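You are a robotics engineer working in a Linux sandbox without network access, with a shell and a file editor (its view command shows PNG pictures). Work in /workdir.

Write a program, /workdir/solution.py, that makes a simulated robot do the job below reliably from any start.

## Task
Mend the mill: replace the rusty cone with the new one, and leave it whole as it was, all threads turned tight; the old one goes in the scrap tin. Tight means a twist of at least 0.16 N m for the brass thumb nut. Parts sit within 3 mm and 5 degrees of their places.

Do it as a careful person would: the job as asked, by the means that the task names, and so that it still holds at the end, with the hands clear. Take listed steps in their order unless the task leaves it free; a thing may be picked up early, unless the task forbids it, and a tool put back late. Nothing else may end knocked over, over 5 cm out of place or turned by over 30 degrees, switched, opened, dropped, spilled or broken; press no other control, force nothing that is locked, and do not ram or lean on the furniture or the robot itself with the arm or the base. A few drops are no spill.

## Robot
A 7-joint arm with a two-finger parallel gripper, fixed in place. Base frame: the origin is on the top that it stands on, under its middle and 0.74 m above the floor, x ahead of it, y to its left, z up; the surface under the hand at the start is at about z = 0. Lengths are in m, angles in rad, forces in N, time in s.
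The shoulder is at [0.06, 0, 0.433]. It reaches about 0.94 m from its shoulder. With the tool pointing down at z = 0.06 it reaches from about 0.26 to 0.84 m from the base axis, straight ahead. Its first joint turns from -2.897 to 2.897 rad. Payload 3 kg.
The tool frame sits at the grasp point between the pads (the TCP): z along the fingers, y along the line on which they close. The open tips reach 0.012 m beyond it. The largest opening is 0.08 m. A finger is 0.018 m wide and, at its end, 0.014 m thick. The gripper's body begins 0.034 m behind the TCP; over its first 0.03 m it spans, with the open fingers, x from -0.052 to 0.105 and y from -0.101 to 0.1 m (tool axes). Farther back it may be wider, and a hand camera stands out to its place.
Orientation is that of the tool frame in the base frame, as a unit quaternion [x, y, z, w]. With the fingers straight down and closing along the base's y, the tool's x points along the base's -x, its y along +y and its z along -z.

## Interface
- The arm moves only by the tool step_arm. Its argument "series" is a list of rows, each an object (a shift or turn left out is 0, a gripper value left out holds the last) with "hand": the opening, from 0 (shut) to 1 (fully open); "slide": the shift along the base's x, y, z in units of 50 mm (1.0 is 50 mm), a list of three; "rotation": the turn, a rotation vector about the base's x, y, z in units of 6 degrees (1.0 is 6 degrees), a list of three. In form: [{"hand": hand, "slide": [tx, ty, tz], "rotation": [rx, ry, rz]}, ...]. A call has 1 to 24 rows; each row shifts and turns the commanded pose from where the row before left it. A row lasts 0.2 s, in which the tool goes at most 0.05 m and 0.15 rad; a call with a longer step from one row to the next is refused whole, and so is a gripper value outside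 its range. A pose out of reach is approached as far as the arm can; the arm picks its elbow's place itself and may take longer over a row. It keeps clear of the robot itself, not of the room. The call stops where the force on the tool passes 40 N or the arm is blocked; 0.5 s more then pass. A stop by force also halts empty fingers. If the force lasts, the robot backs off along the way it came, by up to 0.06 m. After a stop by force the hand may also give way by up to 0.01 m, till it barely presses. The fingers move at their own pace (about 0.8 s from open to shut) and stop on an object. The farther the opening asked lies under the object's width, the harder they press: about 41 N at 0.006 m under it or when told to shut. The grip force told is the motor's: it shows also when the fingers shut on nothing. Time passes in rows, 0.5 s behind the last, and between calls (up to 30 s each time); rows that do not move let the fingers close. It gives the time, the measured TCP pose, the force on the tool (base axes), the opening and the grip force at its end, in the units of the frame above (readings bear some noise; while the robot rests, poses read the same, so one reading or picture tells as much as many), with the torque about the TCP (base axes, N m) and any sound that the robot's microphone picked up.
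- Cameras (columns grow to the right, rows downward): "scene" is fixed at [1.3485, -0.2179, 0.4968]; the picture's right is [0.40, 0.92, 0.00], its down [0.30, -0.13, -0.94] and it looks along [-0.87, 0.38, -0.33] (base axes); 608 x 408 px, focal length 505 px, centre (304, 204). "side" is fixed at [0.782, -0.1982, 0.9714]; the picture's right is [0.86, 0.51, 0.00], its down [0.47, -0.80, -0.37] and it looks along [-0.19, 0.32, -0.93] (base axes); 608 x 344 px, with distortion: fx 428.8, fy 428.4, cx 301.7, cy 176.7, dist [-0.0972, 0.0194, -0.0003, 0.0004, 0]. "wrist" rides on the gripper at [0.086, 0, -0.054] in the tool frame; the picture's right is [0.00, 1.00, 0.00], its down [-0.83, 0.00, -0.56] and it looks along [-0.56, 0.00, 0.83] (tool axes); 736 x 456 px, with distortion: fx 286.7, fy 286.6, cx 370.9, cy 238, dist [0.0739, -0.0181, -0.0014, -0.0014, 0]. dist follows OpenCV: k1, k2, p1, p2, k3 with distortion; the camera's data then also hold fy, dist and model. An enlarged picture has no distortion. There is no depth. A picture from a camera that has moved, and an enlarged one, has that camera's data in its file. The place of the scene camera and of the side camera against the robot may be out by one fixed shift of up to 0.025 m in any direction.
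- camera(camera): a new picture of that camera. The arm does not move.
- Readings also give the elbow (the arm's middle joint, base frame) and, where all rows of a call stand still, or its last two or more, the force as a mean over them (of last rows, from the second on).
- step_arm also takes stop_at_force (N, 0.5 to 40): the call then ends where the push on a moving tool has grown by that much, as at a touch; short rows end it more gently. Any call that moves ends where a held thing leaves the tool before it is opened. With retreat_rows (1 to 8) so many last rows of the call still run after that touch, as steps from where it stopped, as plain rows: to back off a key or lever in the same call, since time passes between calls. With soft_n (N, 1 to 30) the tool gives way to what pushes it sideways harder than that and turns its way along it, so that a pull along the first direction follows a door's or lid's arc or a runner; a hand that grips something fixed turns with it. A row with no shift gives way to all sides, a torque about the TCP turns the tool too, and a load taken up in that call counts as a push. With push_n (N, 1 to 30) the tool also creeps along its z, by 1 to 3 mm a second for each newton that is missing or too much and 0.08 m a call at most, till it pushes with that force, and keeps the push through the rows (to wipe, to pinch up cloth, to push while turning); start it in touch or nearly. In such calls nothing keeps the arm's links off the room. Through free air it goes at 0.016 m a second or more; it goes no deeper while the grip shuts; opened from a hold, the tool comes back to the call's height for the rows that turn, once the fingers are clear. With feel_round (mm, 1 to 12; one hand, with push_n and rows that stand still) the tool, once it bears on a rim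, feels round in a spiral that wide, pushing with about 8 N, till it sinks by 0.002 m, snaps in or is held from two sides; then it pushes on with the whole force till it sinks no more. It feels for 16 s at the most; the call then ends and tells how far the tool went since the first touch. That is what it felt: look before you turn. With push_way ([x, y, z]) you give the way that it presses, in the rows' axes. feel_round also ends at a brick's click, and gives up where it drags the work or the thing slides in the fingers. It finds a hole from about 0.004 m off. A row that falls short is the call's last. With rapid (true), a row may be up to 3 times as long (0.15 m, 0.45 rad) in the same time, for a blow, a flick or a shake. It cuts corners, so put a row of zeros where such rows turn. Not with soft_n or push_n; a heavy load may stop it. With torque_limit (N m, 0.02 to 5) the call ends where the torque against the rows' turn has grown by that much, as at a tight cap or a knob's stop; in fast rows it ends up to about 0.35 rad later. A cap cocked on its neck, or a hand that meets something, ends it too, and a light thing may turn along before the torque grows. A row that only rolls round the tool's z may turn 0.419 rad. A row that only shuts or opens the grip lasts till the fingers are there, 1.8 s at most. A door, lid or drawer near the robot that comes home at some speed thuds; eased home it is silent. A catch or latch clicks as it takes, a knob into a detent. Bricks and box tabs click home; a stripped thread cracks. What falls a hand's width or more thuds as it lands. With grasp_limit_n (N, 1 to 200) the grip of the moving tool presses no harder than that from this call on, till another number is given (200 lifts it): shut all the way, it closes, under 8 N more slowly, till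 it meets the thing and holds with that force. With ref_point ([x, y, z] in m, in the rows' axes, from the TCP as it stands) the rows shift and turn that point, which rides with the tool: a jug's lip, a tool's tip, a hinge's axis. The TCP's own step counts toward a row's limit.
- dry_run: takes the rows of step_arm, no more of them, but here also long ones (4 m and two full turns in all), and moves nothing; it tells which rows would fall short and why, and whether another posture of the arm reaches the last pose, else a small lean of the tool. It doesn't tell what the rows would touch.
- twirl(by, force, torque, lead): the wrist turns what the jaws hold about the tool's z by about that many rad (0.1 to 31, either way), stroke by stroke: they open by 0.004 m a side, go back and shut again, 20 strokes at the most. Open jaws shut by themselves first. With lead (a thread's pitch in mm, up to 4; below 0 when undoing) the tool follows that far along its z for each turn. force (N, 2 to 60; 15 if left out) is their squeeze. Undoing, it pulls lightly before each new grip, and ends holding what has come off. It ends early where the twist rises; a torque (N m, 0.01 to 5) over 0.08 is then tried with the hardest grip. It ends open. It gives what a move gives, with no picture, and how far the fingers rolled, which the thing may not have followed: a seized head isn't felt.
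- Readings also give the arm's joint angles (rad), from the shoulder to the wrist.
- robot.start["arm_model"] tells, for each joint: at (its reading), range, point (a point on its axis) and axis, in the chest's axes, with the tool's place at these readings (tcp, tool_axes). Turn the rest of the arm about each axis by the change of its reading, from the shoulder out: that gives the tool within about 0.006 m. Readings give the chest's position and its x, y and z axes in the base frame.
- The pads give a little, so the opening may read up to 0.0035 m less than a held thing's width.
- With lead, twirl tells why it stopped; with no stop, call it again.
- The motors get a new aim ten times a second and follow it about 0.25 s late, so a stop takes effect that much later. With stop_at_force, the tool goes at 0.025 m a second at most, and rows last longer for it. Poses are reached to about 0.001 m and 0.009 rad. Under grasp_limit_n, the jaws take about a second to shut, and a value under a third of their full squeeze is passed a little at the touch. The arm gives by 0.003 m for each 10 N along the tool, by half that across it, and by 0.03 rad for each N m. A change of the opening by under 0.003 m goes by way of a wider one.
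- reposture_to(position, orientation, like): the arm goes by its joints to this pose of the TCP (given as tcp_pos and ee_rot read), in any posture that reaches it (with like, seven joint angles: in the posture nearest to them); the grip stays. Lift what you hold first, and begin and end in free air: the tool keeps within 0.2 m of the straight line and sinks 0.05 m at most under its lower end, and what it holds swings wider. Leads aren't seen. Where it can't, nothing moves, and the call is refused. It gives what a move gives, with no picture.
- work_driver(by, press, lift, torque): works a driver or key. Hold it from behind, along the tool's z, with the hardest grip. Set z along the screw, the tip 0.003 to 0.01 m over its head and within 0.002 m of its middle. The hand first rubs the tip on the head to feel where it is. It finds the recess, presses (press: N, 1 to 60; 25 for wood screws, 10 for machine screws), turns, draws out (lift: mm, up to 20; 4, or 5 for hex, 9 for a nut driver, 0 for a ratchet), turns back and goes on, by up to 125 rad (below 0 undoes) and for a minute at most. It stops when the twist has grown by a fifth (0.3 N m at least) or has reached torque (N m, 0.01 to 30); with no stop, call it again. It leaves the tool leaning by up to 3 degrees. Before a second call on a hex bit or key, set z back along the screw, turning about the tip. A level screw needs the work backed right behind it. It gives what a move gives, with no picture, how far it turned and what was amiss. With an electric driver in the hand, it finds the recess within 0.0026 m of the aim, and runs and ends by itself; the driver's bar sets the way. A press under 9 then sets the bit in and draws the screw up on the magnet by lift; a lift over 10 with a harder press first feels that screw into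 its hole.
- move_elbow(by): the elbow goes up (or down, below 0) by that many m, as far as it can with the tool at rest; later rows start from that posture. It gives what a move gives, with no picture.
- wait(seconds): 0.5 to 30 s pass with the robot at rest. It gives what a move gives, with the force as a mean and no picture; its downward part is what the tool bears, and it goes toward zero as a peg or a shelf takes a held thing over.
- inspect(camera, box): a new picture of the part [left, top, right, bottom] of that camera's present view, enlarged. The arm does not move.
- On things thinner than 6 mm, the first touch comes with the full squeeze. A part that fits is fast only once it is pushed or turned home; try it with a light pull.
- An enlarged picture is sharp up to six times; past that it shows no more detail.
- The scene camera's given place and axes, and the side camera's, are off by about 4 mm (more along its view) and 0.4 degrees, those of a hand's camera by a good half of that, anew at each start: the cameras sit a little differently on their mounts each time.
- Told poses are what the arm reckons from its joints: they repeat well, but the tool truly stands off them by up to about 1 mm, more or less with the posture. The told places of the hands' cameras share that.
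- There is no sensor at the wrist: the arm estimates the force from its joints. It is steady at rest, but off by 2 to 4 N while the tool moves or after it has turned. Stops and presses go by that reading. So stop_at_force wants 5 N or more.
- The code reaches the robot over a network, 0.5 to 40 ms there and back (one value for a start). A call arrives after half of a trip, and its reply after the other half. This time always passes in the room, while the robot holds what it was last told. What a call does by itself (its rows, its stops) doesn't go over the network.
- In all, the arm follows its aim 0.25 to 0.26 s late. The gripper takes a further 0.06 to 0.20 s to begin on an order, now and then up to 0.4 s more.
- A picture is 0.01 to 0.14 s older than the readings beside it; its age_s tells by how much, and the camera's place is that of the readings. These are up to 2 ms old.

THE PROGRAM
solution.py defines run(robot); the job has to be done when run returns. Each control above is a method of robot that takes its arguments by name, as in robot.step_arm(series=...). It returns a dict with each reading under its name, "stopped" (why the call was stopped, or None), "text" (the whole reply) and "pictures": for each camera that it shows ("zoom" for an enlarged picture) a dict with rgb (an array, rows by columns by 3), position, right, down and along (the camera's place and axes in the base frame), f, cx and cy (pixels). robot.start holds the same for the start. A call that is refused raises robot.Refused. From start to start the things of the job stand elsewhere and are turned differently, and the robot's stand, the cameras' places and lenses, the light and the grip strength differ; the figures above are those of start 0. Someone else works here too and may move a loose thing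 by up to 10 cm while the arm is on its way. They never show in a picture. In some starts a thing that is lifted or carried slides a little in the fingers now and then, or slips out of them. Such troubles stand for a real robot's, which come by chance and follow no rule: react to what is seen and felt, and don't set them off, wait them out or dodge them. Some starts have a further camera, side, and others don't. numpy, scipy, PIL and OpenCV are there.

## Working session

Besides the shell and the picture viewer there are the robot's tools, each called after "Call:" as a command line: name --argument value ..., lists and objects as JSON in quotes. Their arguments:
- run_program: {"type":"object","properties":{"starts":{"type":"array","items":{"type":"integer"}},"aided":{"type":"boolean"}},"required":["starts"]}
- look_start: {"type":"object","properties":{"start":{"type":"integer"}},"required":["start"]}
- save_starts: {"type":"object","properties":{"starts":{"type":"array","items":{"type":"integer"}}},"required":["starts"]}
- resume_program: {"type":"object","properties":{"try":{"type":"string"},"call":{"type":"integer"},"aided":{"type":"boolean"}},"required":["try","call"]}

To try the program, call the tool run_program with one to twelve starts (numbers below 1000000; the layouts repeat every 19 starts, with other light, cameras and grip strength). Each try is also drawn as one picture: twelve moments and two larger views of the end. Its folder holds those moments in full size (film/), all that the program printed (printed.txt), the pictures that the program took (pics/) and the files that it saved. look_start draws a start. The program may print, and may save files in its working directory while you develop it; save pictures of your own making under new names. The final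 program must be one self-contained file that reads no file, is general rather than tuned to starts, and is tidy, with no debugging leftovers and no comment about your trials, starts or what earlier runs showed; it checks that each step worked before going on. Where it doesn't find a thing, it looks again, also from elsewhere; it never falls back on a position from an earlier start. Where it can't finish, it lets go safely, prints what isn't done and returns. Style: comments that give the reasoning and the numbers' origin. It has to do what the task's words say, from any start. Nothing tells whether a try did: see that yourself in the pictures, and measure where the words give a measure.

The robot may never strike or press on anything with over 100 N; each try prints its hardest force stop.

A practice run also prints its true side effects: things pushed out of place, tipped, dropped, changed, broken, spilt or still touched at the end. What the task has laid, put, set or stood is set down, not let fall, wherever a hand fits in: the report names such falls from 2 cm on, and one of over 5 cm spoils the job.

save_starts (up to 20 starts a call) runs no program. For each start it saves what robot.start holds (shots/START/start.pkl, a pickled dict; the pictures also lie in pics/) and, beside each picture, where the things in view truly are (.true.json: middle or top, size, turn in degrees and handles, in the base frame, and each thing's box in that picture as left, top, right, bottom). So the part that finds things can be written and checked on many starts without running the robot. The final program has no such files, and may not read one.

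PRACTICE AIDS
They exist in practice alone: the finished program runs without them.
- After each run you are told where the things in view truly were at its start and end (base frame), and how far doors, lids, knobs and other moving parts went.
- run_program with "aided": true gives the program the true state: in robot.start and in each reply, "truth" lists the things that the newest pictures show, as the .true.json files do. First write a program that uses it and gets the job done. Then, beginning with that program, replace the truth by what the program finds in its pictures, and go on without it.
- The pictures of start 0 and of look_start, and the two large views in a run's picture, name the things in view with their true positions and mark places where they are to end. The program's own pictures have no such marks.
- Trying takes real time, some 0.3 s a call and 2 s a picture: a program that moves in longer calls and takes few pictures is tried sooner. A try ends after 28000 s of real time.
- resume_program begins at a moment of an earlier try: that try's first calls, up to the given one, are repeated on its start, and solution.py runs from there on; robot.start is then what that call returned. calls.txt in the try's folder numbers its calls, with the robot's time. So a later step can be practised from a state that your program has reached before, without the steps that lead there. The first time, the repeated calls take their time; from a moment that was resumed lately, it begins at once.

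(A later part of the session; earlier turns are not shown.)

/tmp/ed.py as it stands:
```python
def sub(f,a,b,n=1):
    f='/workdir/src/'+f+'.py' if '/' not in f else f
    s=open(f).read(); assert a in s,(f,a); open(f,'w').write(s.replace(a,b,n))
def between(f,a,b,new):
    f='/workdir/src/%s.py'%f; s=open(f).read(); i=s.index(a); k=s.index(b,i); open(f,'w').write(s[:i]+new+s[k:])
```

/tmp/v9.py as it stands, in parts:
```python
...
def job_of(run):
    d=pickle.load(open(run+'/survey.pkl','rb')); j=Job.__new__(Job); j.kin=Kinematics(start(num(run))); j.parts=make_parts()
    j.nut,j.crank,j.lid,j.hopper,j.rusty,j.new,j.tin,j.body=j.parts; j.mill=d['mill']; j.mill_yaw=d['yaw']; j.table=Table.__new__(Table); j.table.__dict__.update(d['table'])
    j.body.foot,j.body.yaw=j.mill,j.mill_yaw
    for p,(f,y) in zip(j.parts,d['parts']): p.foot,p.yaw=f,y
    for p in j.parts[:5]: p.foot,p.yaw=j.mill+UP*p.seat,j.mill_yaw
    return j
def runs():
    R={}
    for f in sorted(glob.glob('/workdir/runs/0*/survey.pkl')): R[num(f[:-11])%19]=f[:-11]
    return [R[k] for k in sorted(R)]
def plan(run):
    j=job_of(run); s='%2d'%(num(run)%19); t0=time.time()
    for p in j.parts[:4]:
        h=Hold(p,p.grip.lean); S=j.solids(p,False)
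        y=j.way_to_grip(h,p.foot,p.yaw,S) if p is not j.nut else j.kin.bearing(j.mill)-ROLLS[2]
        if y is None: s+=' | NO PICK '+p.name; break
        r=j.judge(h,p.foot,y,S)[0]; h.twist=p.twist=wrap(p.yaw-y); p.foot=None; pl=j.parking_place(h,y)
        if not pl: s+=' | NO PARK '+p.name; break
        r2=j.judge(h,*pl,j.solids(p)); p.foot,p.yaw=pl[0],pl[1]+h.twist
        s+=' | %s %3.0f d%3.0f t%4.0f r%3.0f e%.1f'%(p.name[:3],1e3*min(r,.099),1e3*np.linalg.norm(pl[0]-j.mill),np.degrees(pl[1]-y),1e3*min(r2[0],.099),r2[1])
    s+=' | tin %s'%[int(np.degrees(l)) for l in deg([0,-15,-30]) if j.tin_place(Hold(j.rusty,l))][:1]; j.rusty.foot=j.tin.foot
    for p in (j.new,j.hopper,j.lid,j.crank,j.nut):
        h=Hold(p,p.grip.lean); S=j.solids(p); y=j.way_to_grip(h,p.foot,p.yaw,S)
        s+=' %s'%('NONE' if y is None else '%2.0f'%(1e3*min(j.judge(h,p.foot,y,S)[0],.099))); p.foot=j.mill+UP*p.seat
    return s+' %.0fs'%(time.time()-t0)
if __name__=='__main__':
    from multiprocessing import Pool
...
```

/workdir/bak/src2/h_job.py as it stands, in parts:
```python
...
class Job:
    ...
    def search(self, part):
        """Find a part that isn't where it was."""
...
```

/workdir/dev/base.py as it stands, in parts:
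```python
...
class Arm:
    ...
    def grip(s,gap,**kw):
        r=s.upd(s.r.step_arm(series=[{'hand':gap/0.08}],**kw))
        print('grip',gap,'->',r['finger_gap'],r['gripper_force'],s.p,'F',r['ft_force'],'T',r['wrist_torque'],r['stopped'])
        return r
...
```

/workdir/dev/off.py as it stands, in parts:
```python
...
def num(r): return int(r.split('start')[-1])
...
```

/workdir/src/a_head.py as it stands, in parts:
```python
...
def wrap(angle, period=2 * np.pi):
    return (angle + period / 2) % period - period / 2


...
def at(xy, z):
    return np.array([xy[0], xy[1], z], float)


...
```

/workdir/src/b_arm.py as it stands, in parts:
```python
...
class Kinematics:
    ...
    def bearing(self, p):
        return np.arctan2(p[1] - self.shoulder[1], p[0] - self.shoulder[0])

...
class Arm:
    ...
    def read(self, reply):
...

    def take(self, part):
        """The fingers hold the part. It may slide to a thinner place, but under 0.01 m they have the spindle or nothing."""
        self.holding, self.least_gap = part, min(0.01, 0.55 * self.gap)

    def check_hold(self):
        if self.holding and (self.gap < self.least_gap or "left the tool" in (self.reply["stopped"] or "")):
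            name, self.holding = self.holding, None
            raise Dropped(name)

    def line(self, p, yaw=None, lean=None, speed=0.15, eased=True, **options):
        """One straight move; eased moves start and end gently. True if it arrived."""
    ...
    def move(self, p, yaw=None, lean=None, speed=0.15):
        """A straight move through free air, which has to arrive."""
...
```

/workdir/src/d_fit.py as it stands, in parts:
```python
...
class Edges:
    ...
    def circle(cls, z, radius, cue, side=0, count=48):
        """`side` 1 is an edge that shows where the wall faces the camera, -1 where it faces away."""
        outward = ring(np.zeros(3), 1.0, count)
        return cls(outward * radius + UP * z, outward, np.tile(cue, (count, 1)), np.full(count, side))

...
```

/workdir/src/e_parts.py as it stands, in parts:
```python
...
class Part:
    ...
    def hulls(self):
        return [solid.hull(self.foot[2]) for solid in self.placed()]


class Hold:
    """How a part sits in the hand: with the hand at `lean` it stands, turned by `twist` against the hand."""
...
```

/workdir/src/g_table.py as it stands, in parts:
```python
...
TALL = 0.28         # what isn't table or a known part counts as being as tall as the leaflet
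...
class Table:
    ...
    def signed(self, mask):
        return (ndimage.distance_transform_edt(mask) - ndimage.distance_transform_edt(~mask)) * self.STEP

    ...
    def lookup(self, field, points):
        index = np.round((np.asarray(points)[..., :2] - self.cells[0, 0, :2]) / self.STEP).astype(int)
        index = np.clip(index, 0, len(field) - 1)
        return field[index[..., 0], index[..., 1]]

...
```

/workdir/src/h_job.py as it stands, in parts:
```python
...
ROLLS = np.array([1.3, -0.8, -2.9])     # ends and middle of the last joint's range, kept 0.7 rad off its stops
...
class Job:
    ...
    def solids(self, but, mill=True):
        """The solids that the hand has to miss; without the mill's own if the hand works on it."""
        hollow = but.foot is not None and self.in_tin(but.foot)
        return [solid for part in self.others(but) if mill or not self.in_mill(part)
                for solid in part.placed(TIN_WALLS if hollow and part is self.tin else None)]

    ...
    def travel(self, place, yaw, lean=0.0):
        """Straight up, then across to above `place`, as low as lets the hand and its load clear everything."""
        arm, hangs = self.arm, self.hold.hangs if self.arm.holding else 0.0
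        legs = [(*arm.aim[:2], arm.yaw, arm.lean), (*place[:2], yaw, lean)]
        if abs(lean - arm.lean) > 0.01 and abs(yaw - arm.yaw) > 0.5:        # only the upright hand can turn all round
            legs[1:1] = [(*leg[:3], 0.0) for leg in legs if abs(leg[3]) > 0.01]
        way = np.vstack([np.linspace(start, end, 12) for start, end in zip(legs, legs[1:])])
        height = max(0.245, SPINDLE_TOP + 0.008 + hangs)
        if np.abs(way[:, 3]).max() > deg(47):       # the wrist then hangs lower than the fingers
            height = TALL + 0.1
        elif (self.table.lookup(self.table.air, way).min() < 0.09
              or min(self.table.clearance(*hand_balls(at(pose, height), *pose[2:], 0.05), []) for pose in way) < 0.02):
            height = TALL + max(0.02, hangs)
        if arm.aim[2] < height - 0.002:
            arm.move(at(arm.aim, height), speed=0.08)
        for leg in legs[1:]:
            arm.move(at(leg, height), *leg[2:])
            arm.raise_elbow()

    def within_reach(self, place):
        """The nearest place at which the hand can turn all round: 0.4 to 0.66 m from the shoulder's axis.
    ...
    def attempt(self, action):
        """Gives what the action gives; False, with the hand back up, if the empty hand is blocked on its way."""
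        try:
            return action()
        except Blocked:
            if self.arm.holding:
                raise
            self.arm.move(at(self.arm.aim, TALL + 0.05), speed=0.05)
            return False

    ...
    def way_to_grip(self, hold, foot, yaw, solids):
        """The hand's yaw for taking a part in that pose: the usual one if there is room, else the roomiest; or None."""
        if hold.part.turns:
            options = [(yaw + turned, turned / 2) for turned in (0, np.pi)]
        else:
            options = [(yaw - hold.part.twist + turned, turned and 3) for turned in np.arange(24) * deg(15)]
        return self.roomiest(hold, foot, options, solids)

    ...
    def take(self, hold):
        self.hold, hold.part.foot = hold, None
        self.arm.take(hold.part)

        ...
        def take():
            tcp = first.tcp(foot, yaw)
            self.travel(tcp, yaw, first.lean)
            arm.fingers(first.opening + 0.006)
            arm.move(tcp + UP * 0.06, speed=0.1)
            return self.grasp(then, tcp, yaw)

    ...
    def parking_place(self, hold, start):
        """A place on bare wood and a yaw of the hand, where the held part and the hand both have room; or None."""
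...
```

Call:
run_program --starts '[69,70,71,72,73,74,75,76,85,81,87,89]' --aided true

```text
start 69: the program ran to its end; ended at 676 s after 390 calls; force stops 0; side effects: none; picture: runs/045_start69/film.png
truly, at the start (base frame, m): new cone middle [0.498, 0.441, 0.045], turned -77.0 degrees; brass hopper middle [0.445, 0.262, 0.117], turned 45.0 degrees; hopper lid middle [0.445, 0.262, 0.146], turned 45.0 degrees; mill crank middle [0.47, 0.287, 0.176], turned 45.0 degrees; brass thumb nut middle [0.445, 0.262, 0.182], turned 45.0 degrees; scrap top [0.651, 0.377, 0.004], turned 155.0 degrees; poppy mill leaflet middle [0.288, 0.483, 0.133], turned 52.0 degrees
truly, at the end (base frame, m): new cone middle [0.445, 0.261, 0.128], turned -45.0 degrees; brass hopper middle [0.445, 0.261, 0.117], turned 46.0 degrees; hopper lid middle [0.445, 0.262, 0.146], turned 45.0 degrees; mill crank middle [0.47, 0.286, 0.176], turned 45.0 degrees; brass thumb nut middle [0.445, 0.262, 0.182], turned -104.0 degrees; rusty cone middle [0.65, 0.376, 0.049], turned -161.0 degrees; scrap top [0.651, 0.377, 0.004], turned 155.0 degrees; poppy mill leaflet middle [0.288, 0.483, 0.133], turned 52.0 degrees; scrap tin middle [0.651, 0.377, 0.015], turned 155.0 degrees
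The mill is mended, its nut is tight, and the rusty cone is in the tin.

start 70: the program ran to its end; ended at 779 s after 379 calls; force stops 0; side effects: none; picture: runs/045_start70/film.png
truly, at the start (base frame, m): new cone middle [0.347, 0.303, 0.045], turned 107.0 degrees; brass hopper middle [0.198, 0.368, 0.117], turned 45.0 degrees; hopper lid middle [0.198, 0.368, 0.146], turned 45.0 degrees; mill crank middle [0.223, 0.393, 0.176], turned 45.0 degrees; brass thumb nut middle [0.198, 0.368, 0.182], turned 45.0 degrees; scrap top [0.334, 0.502, 0.004], turned 45.0 degrees; poppy mill leaflet middle [0.11, 0.568, 0.133], turned 38.0 degrees
truly, at the end (base frame, m): new cone middle [0.198, 0.368, 0.128], turned 155.0 degrees; brass hopper middle [0.138, 0.023, 0.024], turned -151.0 degrees; hopper lid middle [0.483, 0.548, 0.012], turned -15.0 degrees; mill crank middle [0.507, 0.438, 0.019], turned 45.0 degrees; brass thumb nut middle [0.437, 0.353, 0.008], turned 25.0 degrees; rusty cone middle [0.323, 0.478, 0.049], turned -63.0 degrees; scrap top [0.334, 0.502, 0.004], turned 45.0 degrees; scrap tin middle [0.334, 0.502, 0.015], turned 45.0 degrees
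the hopper slipped out of the fingers
looking for the hopper
the hopper slipped out of the fingers
looking for the hopper
Stopped: the hopper was not found in a pose in which it can be taken. Not done: fitting the new cone, the hopper, the lid and the crank; screwing the nut on; tightening the nut.

start 71: the program ran to its end; ended at 659 s after 370 calls; force stops 0; side effects: none; picture: runs/045_start71/film.png
truly, at the start (base frame, m): new cone middle [0.386, 0.532, 0.045], turned 54.0 degrees; brass hopper middle [0.304, 0.403, 0.117], turned 45.0 degrees; hopper lid middle [0.304, 0.403, 0.146], turned 45.0 degrees; mill crank middle [0.329, 0.428, 0.176], turned 45.0 degrees; brass thumb nut middle [0.304, 0.403, 0.182], turned 45.0 degrees; scrap top [0.502, 0.625, 0.004], turned -63.0 degrees
truly, at the end (base frame, m): new cone middle [0.304, 0.403, 0.128], turned 45.0 degrees; brass hopper middle [0.304, 0.403, 0.117], turned 46.0 degrees; hopper lid middle [0.304, 0.403, 0.146], turned 45.0 degrees; mill crank middle [0.329, 0.428, 0.176], turned 45.0 degrees; brass thumb nut middle [0.304, 0.403, 0.182], turned -134.0 degrees; rusty cone middle [0.503, 0.624, 0.049], turned 49.0 degrees; scrap top [0.502, 0.625, 0.004], turned -63.0 degrees; poppy mill leaflet middle [0.094, 0.626, 0.133], turned 49.0 degrees
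The mill is mended, its nut is tight, and the rusty cone is in the tin.

start 72: the program ran to its end; ended at 687 s after 387 calls; force stops 0; side effects: none; picture: runs/045_start72/film.png
truly, at the start (base frame, m): new cone middle [0.512, 0.266, 0.045], turned 125.0 degrees; brass hopper middle [0.375, 0.332, 0.117], turned 45.0 degrees; hopper lid middle [0.375, 0.332, 0.146], turned 45.0 degrees; mill crank middle [0.399, 0.357, 0.176], turned 45.0 degrees; brass thumb nut middle [0.375, 0.332, 0.182], turned 45.0 degrees; scrap top [0.547, 0.458, 0.004], turned -23.0 degrees
truly, at the end (base frame, m): new cone middle [0.375, 0.332, 0.128], turned 135.0 degrees; brass hopper middle [0.375, 0.333, 0.117], turned 47.0 degrees; hopper lid middle [0.374, 0.333, 0.146], turned 45.0 degrees; mill crank middle [0.399, 0.357, 0.176], turned 45.0 degrees; brass thumb nut middle [0.375, 0.332, 0.182], turned 104.0 degrees; rusty cone middle [0.548, 0.457, 0.049], turned -150.0 degrees; scrap top [0.547, 0.458, 0.004], turned -23.0 degrees; poppy mill leaflet middle [0.1, 0.448, 0.133], turned 29.0 degrees; scrap tin middle [0.547, 0.458, 0.015], turned -23.0 degrees
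The mill is mended, its nut is tight, and the rusty cone is in the tin.

start 73: the program ran to its end; ended at 696 s after 393 calls; force stops 0; side effects: none; picture: runs/045_start73/film.png
truly, at the start (base frame, m): new cone middle [0.428, 0.548, 0.045], turned -124.0 degrees; brass hopper middle [0.375, 0.332, 0.117], turned 45.0 degrees; hopper lid middle [0.375, 0.332, 0.146], turned 45.0 degrees; mill crank middle [0.399, 0.357, 0.176], turned 45.0 degrees; brass thumb nut middle [0.375, 0.332, 0.182], turned 45.0 degrees; scrap top [0.551, 0.499, 0.004], turned -45.0 degrees; poppy mill leaflet middle [0.252, 0.628, 0.133], turned 56.0 degrees
truly, at the end (base frame, m): new cone middle [0.374, 0.333, 0.128], turned -46.0 degrees; brass hopper middle [0.374, 0.332, 0.117], turned 45.0 degrees; hopper lid middle [0.375, 0.333, 0.146], turned 44.0 degrees; mill crank middle [0.4, 0.357, 0.176], turned 44.0 degrees; brass thumb nut middle [0.375, 0.332, 0.182], turned 106.0 degrees; rusty cone middle [0.551, 0.498, 0.049], turned -148.0 degrees; scrap top [0.551, 0.499, 0.004], turned -45.0 degrees; poppy mill leaflet middle [0.252, 0.628, 0.133], turned 56.0 degrees; scrap tin middle [0.551, 0.499, 0.015], turned -45.0 degrees
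The mill is mended, its nut is tight, and the rusty cone is in the tin.

start 74: the program ran to its end; ended at 309 s after 179 calls; force stops 0; side effects: none; picture: runs/045_start74/film.png
truly, at the start (base frame, m): new cone middle [0.495, 0.493, 0.045], turned -76.0 degrees; brass hopper middle [0.339, 0.438, 0.117], turned 45.0 degrees; hopper lid middle [0.339, 0.438, 0.146], turned 45.0 degrees; mill crank middle [0.364, 0.463, 0.176], turned 45.0 degrees; brass thumb nut middle [0.339, 0.438, 0.182], turned 45.0 degrees; scrap top [0.521, 0.719, 0.004], turned 49.0 degrees
truly, at the end (base frame, m): new cone middle [0.495, 0.493, 0.045], turned -76.0 degrees; brass hopper middle [0.309, 0.243, 0.024], turned 50.0 degrees; hopper lid middle [0.22, 0.348, 0.012], turned 44.0 degrees; mill crank middle [0.529, 0.358, 0.019], turned 45.0 degrees; brass thumb nut middle [0.445, 0.288, 0.008], turned 15.0 degrees; rusty cone middle [0.51, 0.699, 0.049], turned -76.0 degrees; scrap top [0.521, 0.719, 0.004], turned 49.0 degrees; scrap tin middle [0.521, 0.719, 0.015], turned 49.0 degrees
Stopped: the arm cannot reach [0.509 0.697 0.33 ]. Not done: fitting the new cone, the hopper, the lid and the crank; screwing the nut on; tightening the nut.

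start 75: the program ran to its end; ended at 712 s after 395 calls; force stops 0; side effects: none; picture: runs/045_start75/film.png
truly, at the start (base frame, m): new cone middle [0.318, 0.576, 0.045], turned -136.0 degrees; brass hopper middle [0.269, 0.438, 0.117], turned 45.0 degrees; hopper lid middle [0.269, 0.438, 0.146], turned 45.0 degrees; mill crank middle [0.293, 0.463, 0.176], turned 45.0 degrees; brass thumb nut middle [0.269, 0.438, 0.182], turned 45.0 degrees; scrap top [0.48, 0.582, 0.004], turned 36.0 degrees
truly, at the end (base frame, m): new cone middle [0.268, 0.438, 0.128], turned -135.0 degrees; brass hopper middle [0.269, 0.439, 0.117], turned 46.0 degrees; hopper lid middle [0.268, 0.438, 0.146], turned 45.0 degrees; mill crank middle [0.293, 0.463, 0.176], turned 45.0 degrees; brass thumb nut middle [0.269, 0.438, 0.182], turned -134.0 degrees; rusty cone middle [0.48, 0.581, 0.049], turned 124.0 degrees; scrap top [0.48, 0.582, 0.004], turned 36.0 degrees; poppy mill leaflet middle [0.148, 0.626, 0.133], turned 52.0 degrees; scrap tin middle [0.48, 0.582, 0.015], turned 36.0 degrees
The mill is mended, its nut is tight, and the rusty cone is in the tin.

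start 76: the program ran to its end; ended at 666 s after 383 calls; force stops 0; side effects: none; picture: runs/045_start76/film.png
truly, at the start (base frame, m): new cone middle [0.715, 0.081, 0.045], turned -3.0 degrees; brass hopper middle [0.55, 0.12, 0.117], turned 0.0 degrees; hopper lid middle [0.55, 0.12, 0.146], turned 0.0 degrees; mill crank middle [0.585, 0.12, 0.176], turned 0.0 degrees; brass thumb nut middle [0.55, 0.12, 0.182], turned 0.0 degrees; scrap top [0.792, 0.193, 0.004], turned 0.0 degrees
truly, at the end (base frame, m): new cone middle [0.55, 0.12, 0.128], turned 0.0 degrees; brass hopper middle [0.55, 0.12, 0.117], turned 1.0 degrees; hopper lid middle [0.549, 0.12, 0.146], turned 0.0 degrees; mill crank middle [0.585, 0.12, 0.176], turned 0.0 degrees; brass thumb nut middle [0.55, 0.12, 0.182], turned -180.0 degrees; rusty cone middle [0.768, 0.186, 0.049], turned 95.0 degrees; scrap top [0.792, 0.193, 0.004], turned 0.0 degrees; poppy mill leaflet middle [0.635, 0.398, 0.133], turned 0.0 degrees; scrap tin middle [0.792, 0.193, 0.015], turned 0.0 degrees
The mill is mended, its nut is tight, and the rusty cone is in the tin.

start 85: the program ran to its end; ended at 640 s after 378 calls; force stops 0; side effects: none; picture: runs/045_start85/film.png
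truly, at the start (base frame, m): new cone middle [0.689, 0.082, 0.045], turned 46.0 degrees; brass hopper middle [0.55, 0.12, 0.117], turned 0.0 degrees; hopper lid middle [0.55, 0.12, 0.146], turned 0.0 degrees; mill crank middle [0.585, 0.12, 0.176], turned 0.0 degrees; brass thumb nut middle [0.55, 0.12, 0.182], turned 0.0 degrees; scrap top [0.835, 0.056, 0.004], turned -71.0 degrees
truly, at the end (base frame, m): new cone middle [0.55, 0.119, 0.128], turned 0.0 degrees; brass hopper middle [0.55, 0.119, 0.117], turned 0.0 degrees; hopper lid middle [0.55, 0.12, 0.146], turned 0.0 degrees; mill crank middle [0.585, 0.12, 0.176], turned 0.0 degrees; brass thumb nut middle [0.55, 0.12, 0.182], turned -179.0 degrees; rusty cone middle [0.81, 0.052, 0.049], turned -36.0 degrees; scrap top [0.835, 0.056, 0.004], turned -71.0 degrees; poppy mill leaflet middle [0.55, 0.369, 0.133], turned -14.0 degrees; scrap tin middle [0.835, 0.056, 0.015], turned -71.0 degrees
The mill is mended, its nut is tight, and the rusty cone is in the tin.

start 81: the program ran to its end; ended at 455 s after 273 calls; force stops 0; side effects: none; picture: runs/045_start81/film.png
truly, at the start (base frame, m): new cone middle [0.319, 0.415, 0.045], turned -80.0 degrees; brass hopper middle [0.198, 0.368, 0.117], turned 45.0 degrees; hopper lid middle [0.198, 0.368, 0.146], turned 45.0 degrees; mill crank middle [0.223, 0.393, 0.176], turned 45.0 degrees; brass thumb nut middle [0.198, 0.368, 0.182], turned 45.0 degrees; scrap top [0.399, 0.552, 0.004], turned -55.0 degrees
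truly, at the end (base frame, m): new cone middle [0.319, 0.415, 0.045], turned -80.0 degrees; brass hopper middle [0.198, 0.368, 0.117], turned 45.0 degrees; hopper lid middle [0.198, 0.368, 0.146], turned 45.0 degrees; mill crank middle [0.222, 0.393, 0.176], turned 45.0 degrees; brass thumb nut middle [0.14, 0.488, 0.015], turned -68.0 degrees; scrap top [0.399, 0.552, 0.004], turned -55.0 degrees; scrap tin middle [0.399, 0.552, 0.015], turned -55.0 degrees
the nut slipped out of the fingers
looking for the nut
Stopped: the nut was not found in a pose in which it can be taken. Not done: taking off the nut, the crank, the lid and the hopper; putting the rusty cone in the tin; fitting the new cone, the hopper, the lid and the crank; screwing the nut on; tightening the nut.

start 87: the program ran to its end; ended at 695 s after 388 calls; force stops 0; side effects: none; picture: runs/045_start87/film.png
truly, at the start (base frame, m): new cone middle [0.432, 0.011, 0.045], turned -58.0 degrees; brass hopper middle [0.45, 0.12, 0.117], turned 0.0 degrees; hopper lid middle [0.45, 0.12, 0.146], turned 0.0 degrees; mill crank middle [0.485, 0.12, 0.176], turned 0.0 degrees; brass thumb nut middle [0.45, 0.12, 0.182], turned 0.0 degrees; scrap top [0.698, 0.007, 0.004], turned -39.0 degrees; poppy mill leaflet middle [0.431, 0.338, 0.133], turned -12.0 degrees
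truly, at the end (base frame, m): new cone middle [0.45, 0.119, 0.128], turned -90.0 degrees; brass hopper middle [0.45, 0.12, 0.117], turned 1.0 degrees; hopper lid middle [0.451, 0.119, 0.146], turned 0.0 degrees; mill crank middle [0.485, 0.12, 0.176], turned 0.0 degrees; brass thumb nut middle [0.45, 0.12, 0.182], turned -179.0 degrees; rusty cone middle [0.695, 0.007, 0.049], turned 136.0 degrees; scrap top [0.698, 0.007, 0.004], turned -39.0 degrees; poppy mill leaflet middle [0.431, 0.338, 0.133], turned -12.0 degrees; scrap tin middle [0.698, 0.007, 0.015], turned -39.0 degrees
The mill is mended, its nut is tight, and the rusty cone is in the tin.

start 89: the program ran to its end; ended at 657 s after 333 calls; force stops 0; side effects: pm hopper on the floor; picture: runs/045_start89/film.png
truly, at the start (base frame, m): new cone middle [0.347, 0.303, 0.045], turned 107.0 degrees; brass hopper middle [0.198, 0.368, 0.117], turned 45.0 degrees; hopper lid middle [0.198, 0.368, 0.146], turned 45.0 degrees; mill crank middle [0.223, 0.393, 0.176], turned 45.0 degrees; brass thumb nut middle [0.198, 0.368, 0.182], turned 45.0 degrees; scrap top [0.334, 0.502, 0.004], turned 45.0 degrees; poppy mill leaflet middle [0.11, 0.568, 0.133], turned 38.0 degrees; scrap tin middle [0.334, 0.502, 0.015], turned 45.0 degrees
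truly, at the end (base frame, m): new cone middle [0.198, 0.368, 0.128], turned 152.0 degrees; brass hopper middle [0.241, 0.348, -0.703], turned 32.0 degrees; hopper lid middle [0.484, 0.548, 0.012], turned 45.0 degrees; mill crank middle [0.507, 0.438, 0.019], turned 45.0 degrees; brass thumb nut middle [0.438, 0.352, 0.008], turned 24.0 degrees; rusty cone middle [0.322, 0.478, 0.049], turned -140.0 degrees; scrap top [0.334, 0.502, 0.004], turned 45.0 degrees; scrap tin middle [0.334, 0.502, 0.015], turned 45.0 degrees
the hopper slipped out of the fingers
looking for the hopper
Stopped: the hopper was not found in a pose in which it can be taken. Not done: fitting the new cone, the hopper, the lid and the crank; screwing the nut on; tightening the nut.
```

```bash
cd /workdir && echo == 74; tail -12 runs/045_start74/log.txt | sed 's/np.float64//g; s/  */ /g' | cut -c1-210; echo == 89;  n=$(grep -n 'DROP' runs/045_start89/log.txt | head -1 | cut -d: -f1); sed -n "$((n-12)),$((n+8))p" runs/045_start89/log.txt | sed 's/np.float64//g; s/  */ /g' | grep -v 'best yaw\|locate' | cut -c1-200; grep "set_down\|parking" runs/045_start89/log.txt | cut -c1-120;  echo == 70;  n=$(grep -n 'DROP' runs/045_start70/log.txt | head -1 | cut -d: -f1); sed -n "$((n-8)),$((n+75))p" runs/045_start70/log.txt | sed 's/np.float64//g; s/  */ /g' | grep -v 'best yaw\|locate' | cut -c1-200
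```

```text
== 74
tin_place -> None t 247.6 real 218
tin_place -> None t 247.6 real 218
tin_place -> (array([0.5103, 0.6984, 0.004 ]), (1.7981756334951482)) t 247.6 real 219
 best yaw rusty cone [0.043 3.91 0.045]
pick rusty cone -> True t 271.9 real 230
tin_place -> (array([0.5103, 0.6984, 0.004 ]), (1.7981756334951482)) t 271.9 real 230
 check tin moved [-0.5 -0.2] err [ 1.8 -0.7] yaw err -0.7 share 1.00
tin_place -> (array([0.5098, 0.6981, 0.004 ]), (1.7984883504848024)) t 280.5 real 240
 # rusty cone free [0.51 0.699 0.049] yaw -76 tilt 0 t 295.3
set_down -> True t 295.3 real 252
 best yaw new cone [0.049 0. 0.044]
real 258.0492911338806
== 89
 # new cone HELD [ 0.0004 -0.0001 0.0306] yaw 107 tilt 1 t 321.8
lower [0.1981 0.3673 0.1587] yaw 45.1 F [0.2, -0.4, -2.1] gap 0.0186 q [ 1.5 0.2 -0.2 2.7 0.2 0.2 0.3] t 346.4 stopped in row 2: the force on the tool changed by as much a
 above seat 0.0007
 # new cone free [0.198 0.368 0.128] yaw 152 tilt 0 t 347.3
mount -> True t 347.3 real 313
 check hopper moved [-0. -0.1] err [-0.3 -0.1] yaw err 0.0 share 0.89
 check hopper moved [0.3 0.3] err [-0. 0.3] yaw err 0.0 share 0.85
pick hopper -> True t 364.6 real 323
 STOP stopped in row 13: the held thing left the tool; the commanded pose is now the measured one | tcp [0.2893 0.1579 0.2444] t 367.7 gap 0.0 in g mount thread travel move line send
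 # brass hopper HELD [-0.7707 0.0628 0.5083] yaw 11 tilt 43 t 367.7
DROP [0.2893 0.1579 0.2444] yaw 44.5 F [0.5, 0.0, -0.2] gap 0.0 q [ 0.6 0. 0. 2.6 -0.1 1.3 -0.1] t 367.7 stopped in row 13: the held thing left the tool; the command
 # brass hopper free [ 0.091 0.412 -0.703] yaw 74 tilt 64 t 368.6
 # brass hopper MOVED [ 0.172 0.295 -0.703] by [ 0.081 -0.117 0. ] yaw 80 tilt 66 t 371.2 tcp [0.3505 0.2743 0.2449] gap 0.0161
 # brass hopper MOVED [ 0.175 0.46 -0.703] by [0.003 0.165 0. ] yaw -174 tilt 66 t 372.3 tcp [0.3506 0.2738 0.3303] gap 0.0161
 # brass hopper MOVED [ 0.202 0.304 -0.703] by [ 0.027 -0.156 0. ] yaw -137 tilt 66 t 374.0 tcp [0.3506 0.2741 0.329 ] gap 0.0161
 # brass hopper MOVED [ 0.083 0.4 -0.703] by [-0.119 0.096 0. ] yaw -101 tilt 66 t 376.4 tcp [0.3506 0.2745 0.3293] gap 0.0161
 # brass hopper MOVED [ 0.197 0.302 -0.703] by [ 0.114 -0.098 0. ] yaw 49 tilt 66 t 378.8 tcp [0.3503 0.2743 0.329 ] gap 0.0161
 # brass hopper MOVED [ 0.241 0.348 -0.703] by [0.044 0.046 0. ] yaw 32 tilt 66 t 392.4 tcp [0.1743 0.3807 0.3006] gap 0.0161
parking_place   -> (array([0.4377, 0.3526, 0.    ]), np.float64(3.5884670346534273)) t 137.5 real 123
set_down    -> True t 153.0 real 143
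parking_place   -> (array([0.4827, 0.4126, 0.    ]), np.float64(0.7853981633974481)) t 174.8 real 156
set_down    -> True t 192.1 real 171
parking_place   -> (array([0.4827, 0.5476, 0.    ]), np.float64(4.440892098500626e-16)) t 207.2 real 181
set_down    -> True t 223.6 real 199
parking_place   -> (array([0.2577, 0.1876, 0.    ]), np.float64(0.7853981633974483)) t 239.3 real 208
set_down    -> True t 253.8 real 221
set_down   -> True t 297.8 real 270
== 70
 # hopper lid free [0.483 0.548 0.012] yaw -15 tilt 0 t 240.5
set_down -> True t 240.5 real 201
pick hopper -> True t 262.5 real 212
parking_place -> (array([0.2582, 0.1878, 0. ]), (0.7853981633974483)) t 262.5 real 213
 # brass hopper HELD [-0.0145 0.0421 0.0179] yaw 1 tilt 1 t 265.1
 # brass hopper SLID [-0.0228 0.0428 0.0271] by [-0.0082 0.0007 0.0092] yaw 12 tilt 0 t 273.3 tcp [0.2895 0.1589 0.0592] gap 0.001
DROP [0.2895 0.1589 0.0592] yaw 45.0 F [1.1, 0.5, 1.5] gap 0.001 q [ 0.9 0.6 -0.2 2.4 0.1 0.9 -0.2] t 273.3 stopped in row 8: the force on the tool changed by as much a
 # brass hopper free [0.257 0.187 0.024] yaw 57 tilt 0 t 274.2
 close look hopper [0.2569 0.1867 0. ] [(0.86), (0.85), (0.26)]
 pose hopper [ 0.257 0.1867 -0.0003] tilt 0
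 TRUE brass hopper [0.257, 0.187, 0.024] 57.0 0 [0.0, 0.047]
 TRUE hopper lid [0.483, 0.548, 0.012] -15.0 0 [0.0, 0.023]
 check hopper moved [ 0.1 -0.3] err [ 0.1 -0.6] yaw err 0.0 share 0.90
 check hopper moved [0.2 0.2] err [ 0.3 -0.4] yaw err 0.0 share 0.87
pick hopper -> True t 339.4 real 272
parking_place -> (array([0.2582, 0.1878, 0. ]), (0.7651385291273156)) t 339.4 real 272
 # brass hopper HELD [-0.0159 0.0412 0.0189] yaw 14 tilt 0 t 343.1
 # brass hopper free [0.255 0.189 0.024] yaw 58 tilt 0 t 354.9
set_down -> True t 354.9 real 283
tin_place -> None t 354.9 real 284
tin_place -> (array([0.323 , 0.4781, 0.004 ]), (1.2679307430870177)) t 354.9 real 284
tin_place -> (array([0.3346, 0.4991, 0.004 ]), (2.7679307430870175)) t 354.9 real 284
pick rusty cone -> True t 380.2 real 295
tin_place -> (array([0.323 , 0.4781, 0.004 ]), (1.2679307430870177)) t 380.2 real 295
 check tin moved [0.1 0.1] err [ 0.7 -2.7] yaw err -0.2 share 0.92
tin_place -> (array([0.3232, 0.4782, 0.004 ]), (1.2678162112911144)) t 389.0 real 304
set_down -> True t 404.2 real 318
 check new cone moved [ 0.1 -0.1] err [0.8 0.2] yaw err 0.0 share 1.00
 check new cone moved [ 0. -0.3] err [ 0.8 -0.1] yaw err 0.0 share 1.00
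pick new cone -> True t 424.5 real 330
 # new cone HELD [-0.0002 0.0003 0.0308] yaw 106 tilt 0 t 427.9
 # new cone SLID [0.0001 0.0002 0.031 ] by [ 0.0003 -0.0001 0.0002] yaw 110 tilt 0 t 448.7 tcp [0.1981 0.3678 0.175 ] gap 0.0185
lower [0.1978 0.3677 0.1591] yaw 45.0 F [0.2, 0.1, -1.6] gap 0.0185 q [ 1.1 0.2 0.1 2.7 -0.1 0.2 0.5] t 453.6 stopped in row 3: the force on the tool changed by as much a
 above seat 0.0011
 # new cone free [0.198 0.368 0.128] yaw 155 tilt 0 t 454.6
mount -> True t 454.6 real 359
 check hopper moved [-3.5 1.8] err [0.6 0.3] yaw err 0.0 share 0.91
 check hopper moved [-0. -0.1] err [0.5 0.2] yaw err 0.0 share 0.87
pick hopper -> True t 469.5 real 368
 # brass hopper HELD [-0.0184 0.0416 0.0238] yaw 13 tilt 3 t 472.7
DROP [0.2867 0.1598 0.2529] yaw 43.9 F [-0.3, 0.9, -3.8] gap 0.0014 q [ 0.8 0. -0.1 2.6 -0.1 1.3 -0.1] t 472.7 
 # brass hopper free [0.197 0.077 0.061] yaw -108 tilt 132 t 473.7
 # brass hopper MOVED [0.138 0.023 0.024] by [-0.059 -0.054 -0.037] yaw -151 tilt 180 t 476.2 tcp [0.348 0.2783 0.2448] gap 0.0164
 # rusty cone MOVED [0.323 0.478 0.049] by [ 0.125 0.11 -0.079] yaw -63 tilt 0 t 508.3 tcp [0.1625 0.3862 0.3292] gap 0.0164
 close look hopper [0.1982 0.3678 0.093 ] [(0.19), (0.18), (0.18)]
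 pose hopper [0.1982 0.3678 0.093 ] tilt 0
 TRUE brass hopper [0.138, 0.023, 0.024] -151.0 180 [0.0, 0.047]
 TRUE hopper lid [0.483, 0.548, 0.012] -15.0 0 [0.0, 0.023]
width [0.2291 0.3387 0.1409] yaw 43.9 F [-1.3, -0.1, 1.0] gap 0.0 q [ 1.4 0.6 -0.4 2.2 0.4 1.2 -0. ] t 549.0 
pick hopper -> False t 549.9 real 426
real 608.43967461586
```

```bash
cd /workdir && n=$(grep -n 'DROP' runs/045_start81/log.txt | head -1 | cut -d: -f1); sed -n "$((n-8)),$((n+75))p" runs/045_start81/log.txt | sed 's/np.float64//g; s/  */ /g' | grep -v 'best yaw\|locate' | cut -c1-200
```

```text
unscrew -> None t 147.3 real 129
parking_place -> (array([0.3778, 0.2779, 0. ]), (3.588597522856375)) t 147.3 real 130
 # brass thumb nut HELD [ 0.0524 -0.0702 0.1621] yaw -136 tilt 75 t 149.4
 STOP stopped in row 3: the held thing left the tool; the commanded pose is now the measured one | tcp [0.2047 0.3638 0.2451] t 150.3 gap 0.0 in park g set_down travel move line send
 # brass thumb nut SLID [ 0.0646 -0.1253 0.2295] by [ 0.0122 -0.0551 0.0674] yaw 57 tilt 90 t 150.3 tcp [0.2047 0.3638 0.2451] gap 0.0
 # poppy mill leaflet MOVED [-0.063 0.47 0.133] by [-0.002 0.003 0. ] yaw 39 tilt 0 t 150.3 tcp [0.2047 0.3638 0.2451] gap 0.0
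DROP [0.2047 0.3638 0.2451] yaw 234.8 F [-0.5, -0.4, 0.9] gap 0.0 q [ 0.6 -0.1 0.6 2.8 0.1 0.5 -3. ] t 150.3 stopped in row 3: the held thing left the tool; the commande
 # brass thumb nut free [0.14 0.488 0.015] yaw -68 tilt 90 t 151.4
 pose nut [0.1978 0.3679 0.182 ] tilt 0
 TRUE brass thumb nut [0.14, 0.488, 0.015] -68.0 90 [0.0, 0.03]
width [0.1975 0.3676 0.196 ] yaw 234.8 F [-0.7, -1.0, 0.4] gap 0.007 q [ 1.6 0.1 -0.3 2.7 0.1 0.3 -2.9] t 178.5 
pick nut -> False t 179.6 real 153
 close look nut [0.1405 0.4885 0. ] [(0.81), (0.49), (0.4)]
 pose nut [0.1473 0.4913 0.0142] tilt 90
 TRUE brass thumb nut [0.14, 0.488, 0.015] -68.0 90 [0.0, 0.03]
rescue nut -> False t 199.2 real 170
shove nut -> False t 199.2 real 172
 close look nut [0.1406 0.4884 0. ] [(0.85), (0.39), (0.37)]
 pose nut [0.1471 0.4915 0.0146] tilt 90
 TRUE brass thumb nut [0.14, 0.488, 0.015] -68.0 90 [0.0, 0.03]
rescue nut -> False t 227.2 real 196
shove nut -> False t 227.2 real 198
 close look nut [0.1405 0.4966 0. ] [(0.87), (0.5), (0.44)]
 pose nut [0.1472 0.4915 0.0149] tilt 90
 TRUE brass thumb nut [0.14, 0.488, 0.015] -68.0 90 [0.0, 0.03]
rescue nut -> False t 280.2 real 241
shove nut -> False t 280.2 real 244
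 close look nut [0.1399 0.4964 0. ] [(0.85), (0.46), (0.42)]
 pose nut [0.147 0.4914 0.0148] tilt 91
 TRUE brass thumb nut [0.14, 0.488, 0.015] -68.0 90 [0.0, 0.03]
rescue nut -> False t 306.0 real 263
shove nut -> False t 306.0 real 265
real 370.41389870643616
```

```bash
cd /workdir && grep -H "brass hopper \(HELD\|SLID\)" runs/0[34]*/log.txt | sed 's/np.float64//g; s/  */ /g; s/runs.//; s/.log.txt//; s/# brass hopper//' | awk '{print}' | python -c "
import sys,re,numpy as np
H=[];n=0
for l in sys.stdin:
    v=np.array(re.search(r'\[(.*?)\]',l).group(1).split(),float)
    n+='HELD' in l
    if np.linalg.norm(v-[-0.0145,0.042,0.018])>0.003 and np.linalg.norm(v)<0.1: print(l.strip()[:150])
print(n,'holds')
"; grep -H "DROPTEST hopper" runs/0[34]*/log.txt | sed 's/np.float64//g; s/  */ /g; s/runs.//; s/.log.txt//;s/DROPTEST hopper//' | cut -c1-130
```

```text
031_start48:  SLID [-0.0127 0.0444 0.0181] by [ 0.0032 0.0012 -0.0014] yaw 6 tilt 9 t 488.6 tcp [ 0.3008 -0.2712 0.1409] gap 0.003
033_start35:  SLID [-0.0171 0.0408 0.0223] by [-0.0005 -0.0009 0.0028] yaw 8 tilt 2 t 375.3 tcp [0.4047 0.3031 0.209 ] gap 0.0027
039_start34:  HELD [-0.0103 0.042 0.0236] yaw 113 tilt 24 t 1126.1
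039_start34:  SLID [-0.0105 0.0416 0.0232] by [-0.0002 -0.0004 -0.0004] yaw 112 tilt 29 t 1129.2 tcp [0.3275 0.3285 0.2808] gap 0.0022
039_start34:  SLID [-0.0092 0.0415 0.0233] by [ 0.0013 -0.0001 0.0001] yaw 116 tilt 1 t 1135.6 tcp [0.2325 0.2066 0.2807] gap 0.0022
042_start19:  HELD [-0.0122 0.0414 0.0218] yaw -34 tilt 9 t 820.8
042_start19:  SLID [-0.0118 0.0423 0.0221] by [0.0003 0.0009 0.0002] yaw -33 tilt 0 t 822.9 tcp [0.3664 0.1176 0.2809] gap 0.0033
042_start20:  HELD [-0.012 0.0426 0.021 ] yaw -26 tilt 10 t 1591.2
042_start20:  SLID [-0.0118 0.0427 0.021 ] by [0.0002 0.0001 0. ] yaw -29 tilt 35 t 1593.8 tcp [0.5323 0.088 0.2813] gap 0.0037
042_start20:  SLID [-0.0121 0.0426 0.0212] by [-0.0003 -0.0001 0.0002] yaw -25 tilt 1 t 1597.8 tcp [0.3515 0.0164 0.2814] gap 0.0037
043_start59:  SLID [-0.016 0.0435 0.022 ] by [-0.0007 0.0011 0.0031] yaw 6 tilt 4 t 246.7 tcp [0.3373 0.0174 0.0517] gap 0.0029
043_start62:  HELD [-0.0192 0.0415 0.0216] yaw -14 tilt 2 t 440.1
045_start70:  SLID [-0.0228 0.0428 0.0271] by [-0.0082 0.0007 0.0092] yaw 12 tilt 0 t 273.3 tcp [0.2895 0.1589 0.0592] gap 0.001
045_start70:  HELD [-0.0184 0.0416 0.0238] yaw 13 tilt 3 t 472.7
045_start74:  SLID [-0.0163 0.0429 0.0205] by [-0.0005 0.0009 0.0025] yaw 6 tilt 2 t 239.4 tcp [0.3399 0.2142 0.0971] gap 0.0032
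110 holds
032_start19: phase 1 from [-0.02 0.01 0.23] to [-0.205 0.12 0.024] tilt 0 [0.0, 0.047]
032_start20: phase 1 from [-0.11 -0.13 0.23] to [-0.238 -0.33 -0.716] tilt 0 [-0.74, -0.693]
032_start21: phase 2 from [-0.12 -0.14 0.17] to [-0.122 -0.135 0.024] tilt 0 [0.0, 0.047]
032_start22: phase 0 from [-0. -0. 0.22] to [0.001 0.001 0.117] tilt 0 [0.093, 0.14]
032_start23: phase 1 from [-0.05 -0.05 0.23] to [-0.004 -0.008 0.12 ] tilt 11 [0.085, 0.155]
032_start25: phase 0 from [-0. -0. 0.23] to [ 0.002 -0.008 0.12 ] tilt 11 [0.088, 0.153]
032_start26: phase 0 from [ 0. -0. 0.23] to [0.001 0.007 0.12 ] tilt 11 [0.087, 0.153]
032_start27: phase 1 from [ 0.12 -0.12 0.23] to [ 0.216 -0.203 0.024] tilt 0 [0.0, 0.047]
032_start30: phase 0 from [-0. -0. 0.23] to [ 0. -0. 0.117] tilt 0 [0.093, 0.14]
032_start31: phase 1 from [-0.04 -0.01 0.23] to [-0.012 -0. 0.157] tilt 49 [0.106, 0.207]
032_start33: phase 1 from [-0.06 -0.06 0.23] to [-0.186 -1.012 -0.703] tilt 66 [-0.76, -0.647]
032_start36: phase 0 from [0. 0. 0.23] to [-0. -0. 0.117] tilt 0 [0.093, 0.14]
036_start21: way fell at [-0.001 -0.008 0.12 ] tilt 11 z [0.088, 0.153]
036_start21: way FAIL Trouble('the arm cannot reach [0.771 0.207 0.245]' at [-0. 0. 0.117] tilt 0 z [0.093, 0.14]
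036_start22: way fell at [ 0.292 0.333 -0.703] tilt 66 z [-0.758, -0.649]
036_start22: way FAIL Trouble('the arm cannot reach [0.579 0.643 0.245]' at [ 0.292 0.333 -0.703] tilt 66 z [-0.758, -0.649]
036_start23: way fell at [-0.001 0. 0.117] tilt 0 z [0.093, 0.14]
036_start23: way OK at [-0.001 0. 0.117] tilt 0 z [0.093, 0.14] took 65
036_start23: tilt fell at [-0.001 0. 0.117] tilt 0 z [0.093, 0.14]
036_start23: tilt OK at [-0.001 0. 0.117] tilt 0 z [0.093, 0.14] took 70
036_start23: tin FAIL Trouble('the arm cannot reach [ 0.87 -0.027 0.34 at [-0.001 0. 0.117] tilt 0 z [0.093, 0.14]
037_start24: way fell at [-0. -0.001 0.117] tilt 0 z [0.093, 0.14]
037_start25: tilt fell at [-0.185 0.001 0.024] tilt 0 z [0.0, 0.047]
037_start26: way fell at [0.001 0. 0.117] tilt 0 z [0.093, 0.14]
037_start27: no pick
037_start29: way fell at [-0.128 -0.031 0.024] tilt 0 z [0.0, 0.047]
037_start31: way fell at [0.19 0.148 0.028] tilt 0 z [0.004, 0.051]
039_start19: way fell at [-0. 0.001 0.117] tilt 0 z [0.093, 0.14]
039_start19: way OK at [ 0.045 -0.181 0.024] tilt 0 z [0.0, 0.047] took 84
039_start19: tilt fell at [ 0.003 -0.233 0.024] tilt 0 z [0.0, 0.047]
039_start19: tilt OK at [ 0.044 -0.167 0.024] tilt 0 z [0.0, 0.047] took 277
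039_start19: tin FAIL Blocked('the arm cannot reach [0.733 0.102 0.252]' at [ 0.133 -0.032 0.228] tilt 1 z [0.204, 0.252]
039_start24: way fell at [ 1.128 -0.983 -0.703] tilt 66 z [-0.763, -0.643]
039_start24: way FAIL Trouble('the hopper was not found in a pose in whi at [ 1.122 -1.003 -0.703] tilt 66 z [-0.762, -0.645]
039_start29: way FAIL Blocked('the arm cannot reach [-0.17 -0.005 0.33 at [-0. 0. 0.117] tilt 0 z [0.093, 0.14]
039_start34: way fell at [-0.006 0.008 0.127] tilt 25 z [0.082, 0.173]
039_start34: way OK at [-0.181 -0.091 0.024] tilt 0 z [0.0, 0.047] took 124
039_start34: tilt fell at [-0.179 -0.091 0.024] tilt 0 z [0.0, 0.047]
039_start34: tilt OK at [-0.152 -0.092 0.024] tilt 0 z [0.0, 0.047] took 102
039_start34: tin FAIL Blocked('the arm cannot reach [0.601 0.365 0.252]' at [0.202 0.066 0.228] tilt 0 z [0.204, 0.252]
042_start19: way fell at [0.006 0.004 0.12 ] tilt 10 z [0.087, 0.153]
042_start19: way OK at [ 0.075 -0.164 0.024] tilt 0 z [0.0, 0.047] took 126
042_start20: way fell at [0.006 0.004 0.12 ] tilt 10 z [0.087, 0.153]
042_start20: way OK at [-0.165 -0.06 0.024] tilt 0 z [0.0, 0.047] took 122
042_start21: way fell at [-0.172 0.317 0.039] tilt 66 z [-0.014, 0.093]
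042_start21: way FAIL Trouble('the hopper was not found in a pose in whi at [-0.172 0.317 0.039] tilt 66 z [-0.014, 0.093]
042_start22: way fell at [-0.005 -0.012 0.17 ] tilt 56 z [0.109, 0.231]
042_start22: way FAIL Trouble('the hopper was not found in a pose in whi at [0.006 0.001 0.131] tilt 34 z [0.078, 0.185]
042_start23: way fell at [-0.001 0. 0.117] tilt 0 z [0.093, 0.14]
042_start23: way OK at [-0.166 -0.06 0.024] tilt 0 z [0.0, 0.047] took 76
042_start27: way fell at [-0.118 -0.097 0.031] tilt 17 z [-0.005, 0.067]
042_start27: way OK at [-0.181 -0.031 0.024] tilt 0 z [0.0, 0.047] took 135
042_start31: way fell at [-0.216 -0.385 0.024] tilt 180 z [0.0, 0.047]
042_start31: way FAIL Trouble('the hopper was not found in a pose in whi at [-0.216 -0.385 0.024] tilt 180 z [0.0, 0.047]
042_start33: way fell at [-0.062 -0.139 0.024] tilt 0 z [0.0, 0.047]
042_start33: way OK at [-0.075 -0.165 0.024] tilt 0 z [0.0, 0.047] took 102
042_start36: way fell at [-0.007 -0.012 0.17 ] tilt 56 z [0.109, 0.231]
042_start36: way FAIL Trouble('the hopper was not found in a pose in whi at [-0.002 -0.002 0.131] tilt 28 z [0.085, 0.177]
```

```bash
cd /workdir && python - <<'E'
exec(open('/tmp/ed.py').read())
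between('b_arm','    def take(self, part):','    def check_hold','''    def take(self, part):
        """The fingers hold the part. It may slide to a thinner place: the hopper's rim then reads 1 mm, a cone's square 13 mm."""
        self.holding, self.least_gap = part, 0.01 if self.gap > 0.01 else 0.0005       # the bare spindle reads 7 mm

''')
sub('h_job','''            legs[1:1] = [(*leg[:3], 0.0) for leg in legs if abs(leg[3]) > 0.01]''','''            legs[1:1] = [(*self.within_reach(at(leg, 0))[:2], leg[2], 0.0) for leg in legs if abs(leg[3]) > 0.01]''')
sub('h_job','''            self.arm.move(at(self.arm.aim, TALL + 0.05), speed=0.05)
            return False''','''            self.arm.line(at(self.arm.aim, TALL + 0.05), speed=0.05)
            return False''')
E
cat > /tmp/v18.py <<'E'
exec(open('/tmp/v9.py').read().split("def plan")[0])
def plan(run):
    j=job_of(run); s='%2d'%(num(run)%19); out=[]; edge=-j.table.signed(j.table.floor); j.table.inland=edge
    im=np.zeros(j.table.bare.shape+(3,),np.uint8); im[j.table.floor]=(40,40,140); im[j.table.top]=(90,90,90); im[j.table.bare]=(120,200,220); im=cv2.resize(im,None,fx=2,fy=2,interpolation=0)
    px=lambda p:tuple(np.round(((p[:2]-j.mill[:2])/0.005+110.5)*2).astype(int)[::-1].tolist())
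    for p in j.parts[:4]:
        h=Hold(p,p.grip.lean); S=j.solids(p,False)
        y=j.way_to_grip(h,p.foot,p.yaw,S) if p is not j.nut else j.kin.bearing(j.mill)-ROLLS[2]
        h.twist=p.twist=wrap(p.yaw-y); p.foot=None; pl=j.parking_place(h,y)
        if not pl: s+=' | NO PARK '+p.name; out.append((0,0)); continue
        p.foot,p.yaw=pl[0],pl[1]+h.twist; e=j.table.lookup(edge,pl[0]); out.append((e,np.linalg.norm(pl[0]-j.mill)))
        s+=' | %s d%3.0f e%3.0f t%4.0f'%(p.name[:3],1e3*out[-1][1],1e3*e,np.degrees(pl[1]-y))
    j.rusty.foot=None
    for p,c in zip(j.parts,[(0,160,255),(0,0,0),(255,0,0),(0,110,200),0,(160,160,160),(70,70,70),(30,60,130)]):
        if p.foot is not None:
            for hl in p.hulls(): cv2.fillConvexPoly(im,cv2.convexHull(np.array([px(q) for q in hl])),c)
    cv2.circle(im,px(j.kin.shoulder),14,(0,255,0),2)
    im=cv2.warpAffine(im,cv2.getRotationMatrix2D((221,221),-np.degrees(j.mill_yaw)+90,1),(442,442))[90:350,20:400]; cv2.putText(im,s[:2],(5,20),0,0.7,(0,255,255),2)
    return s,out,im
if __name__=='__main__':
    from multiprocessing import Pool
    R=Pool(2).map(plan,runs(),1)
    for s,_,_ in R:
        if len(sys.argv)>1 or 'NO' in s: print(s)
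    print('mean edge, dist',np.round(np.mean([r[1] for r in R],0).T,3).tolist())
    I=[r[2] for r in R]+[R[0][2]*0]; cv2.imwrite('/tmp/o.png',np.vstack([np.hstack(I[i*4:i*4+4]) for i in range(5)]))
E
python /tmp/v18.py
```

```text
mean edge, dist [[0.096, 0.127, 0.154, 0.165], [0.19, 0.21, 0.22, 0.181]]
```

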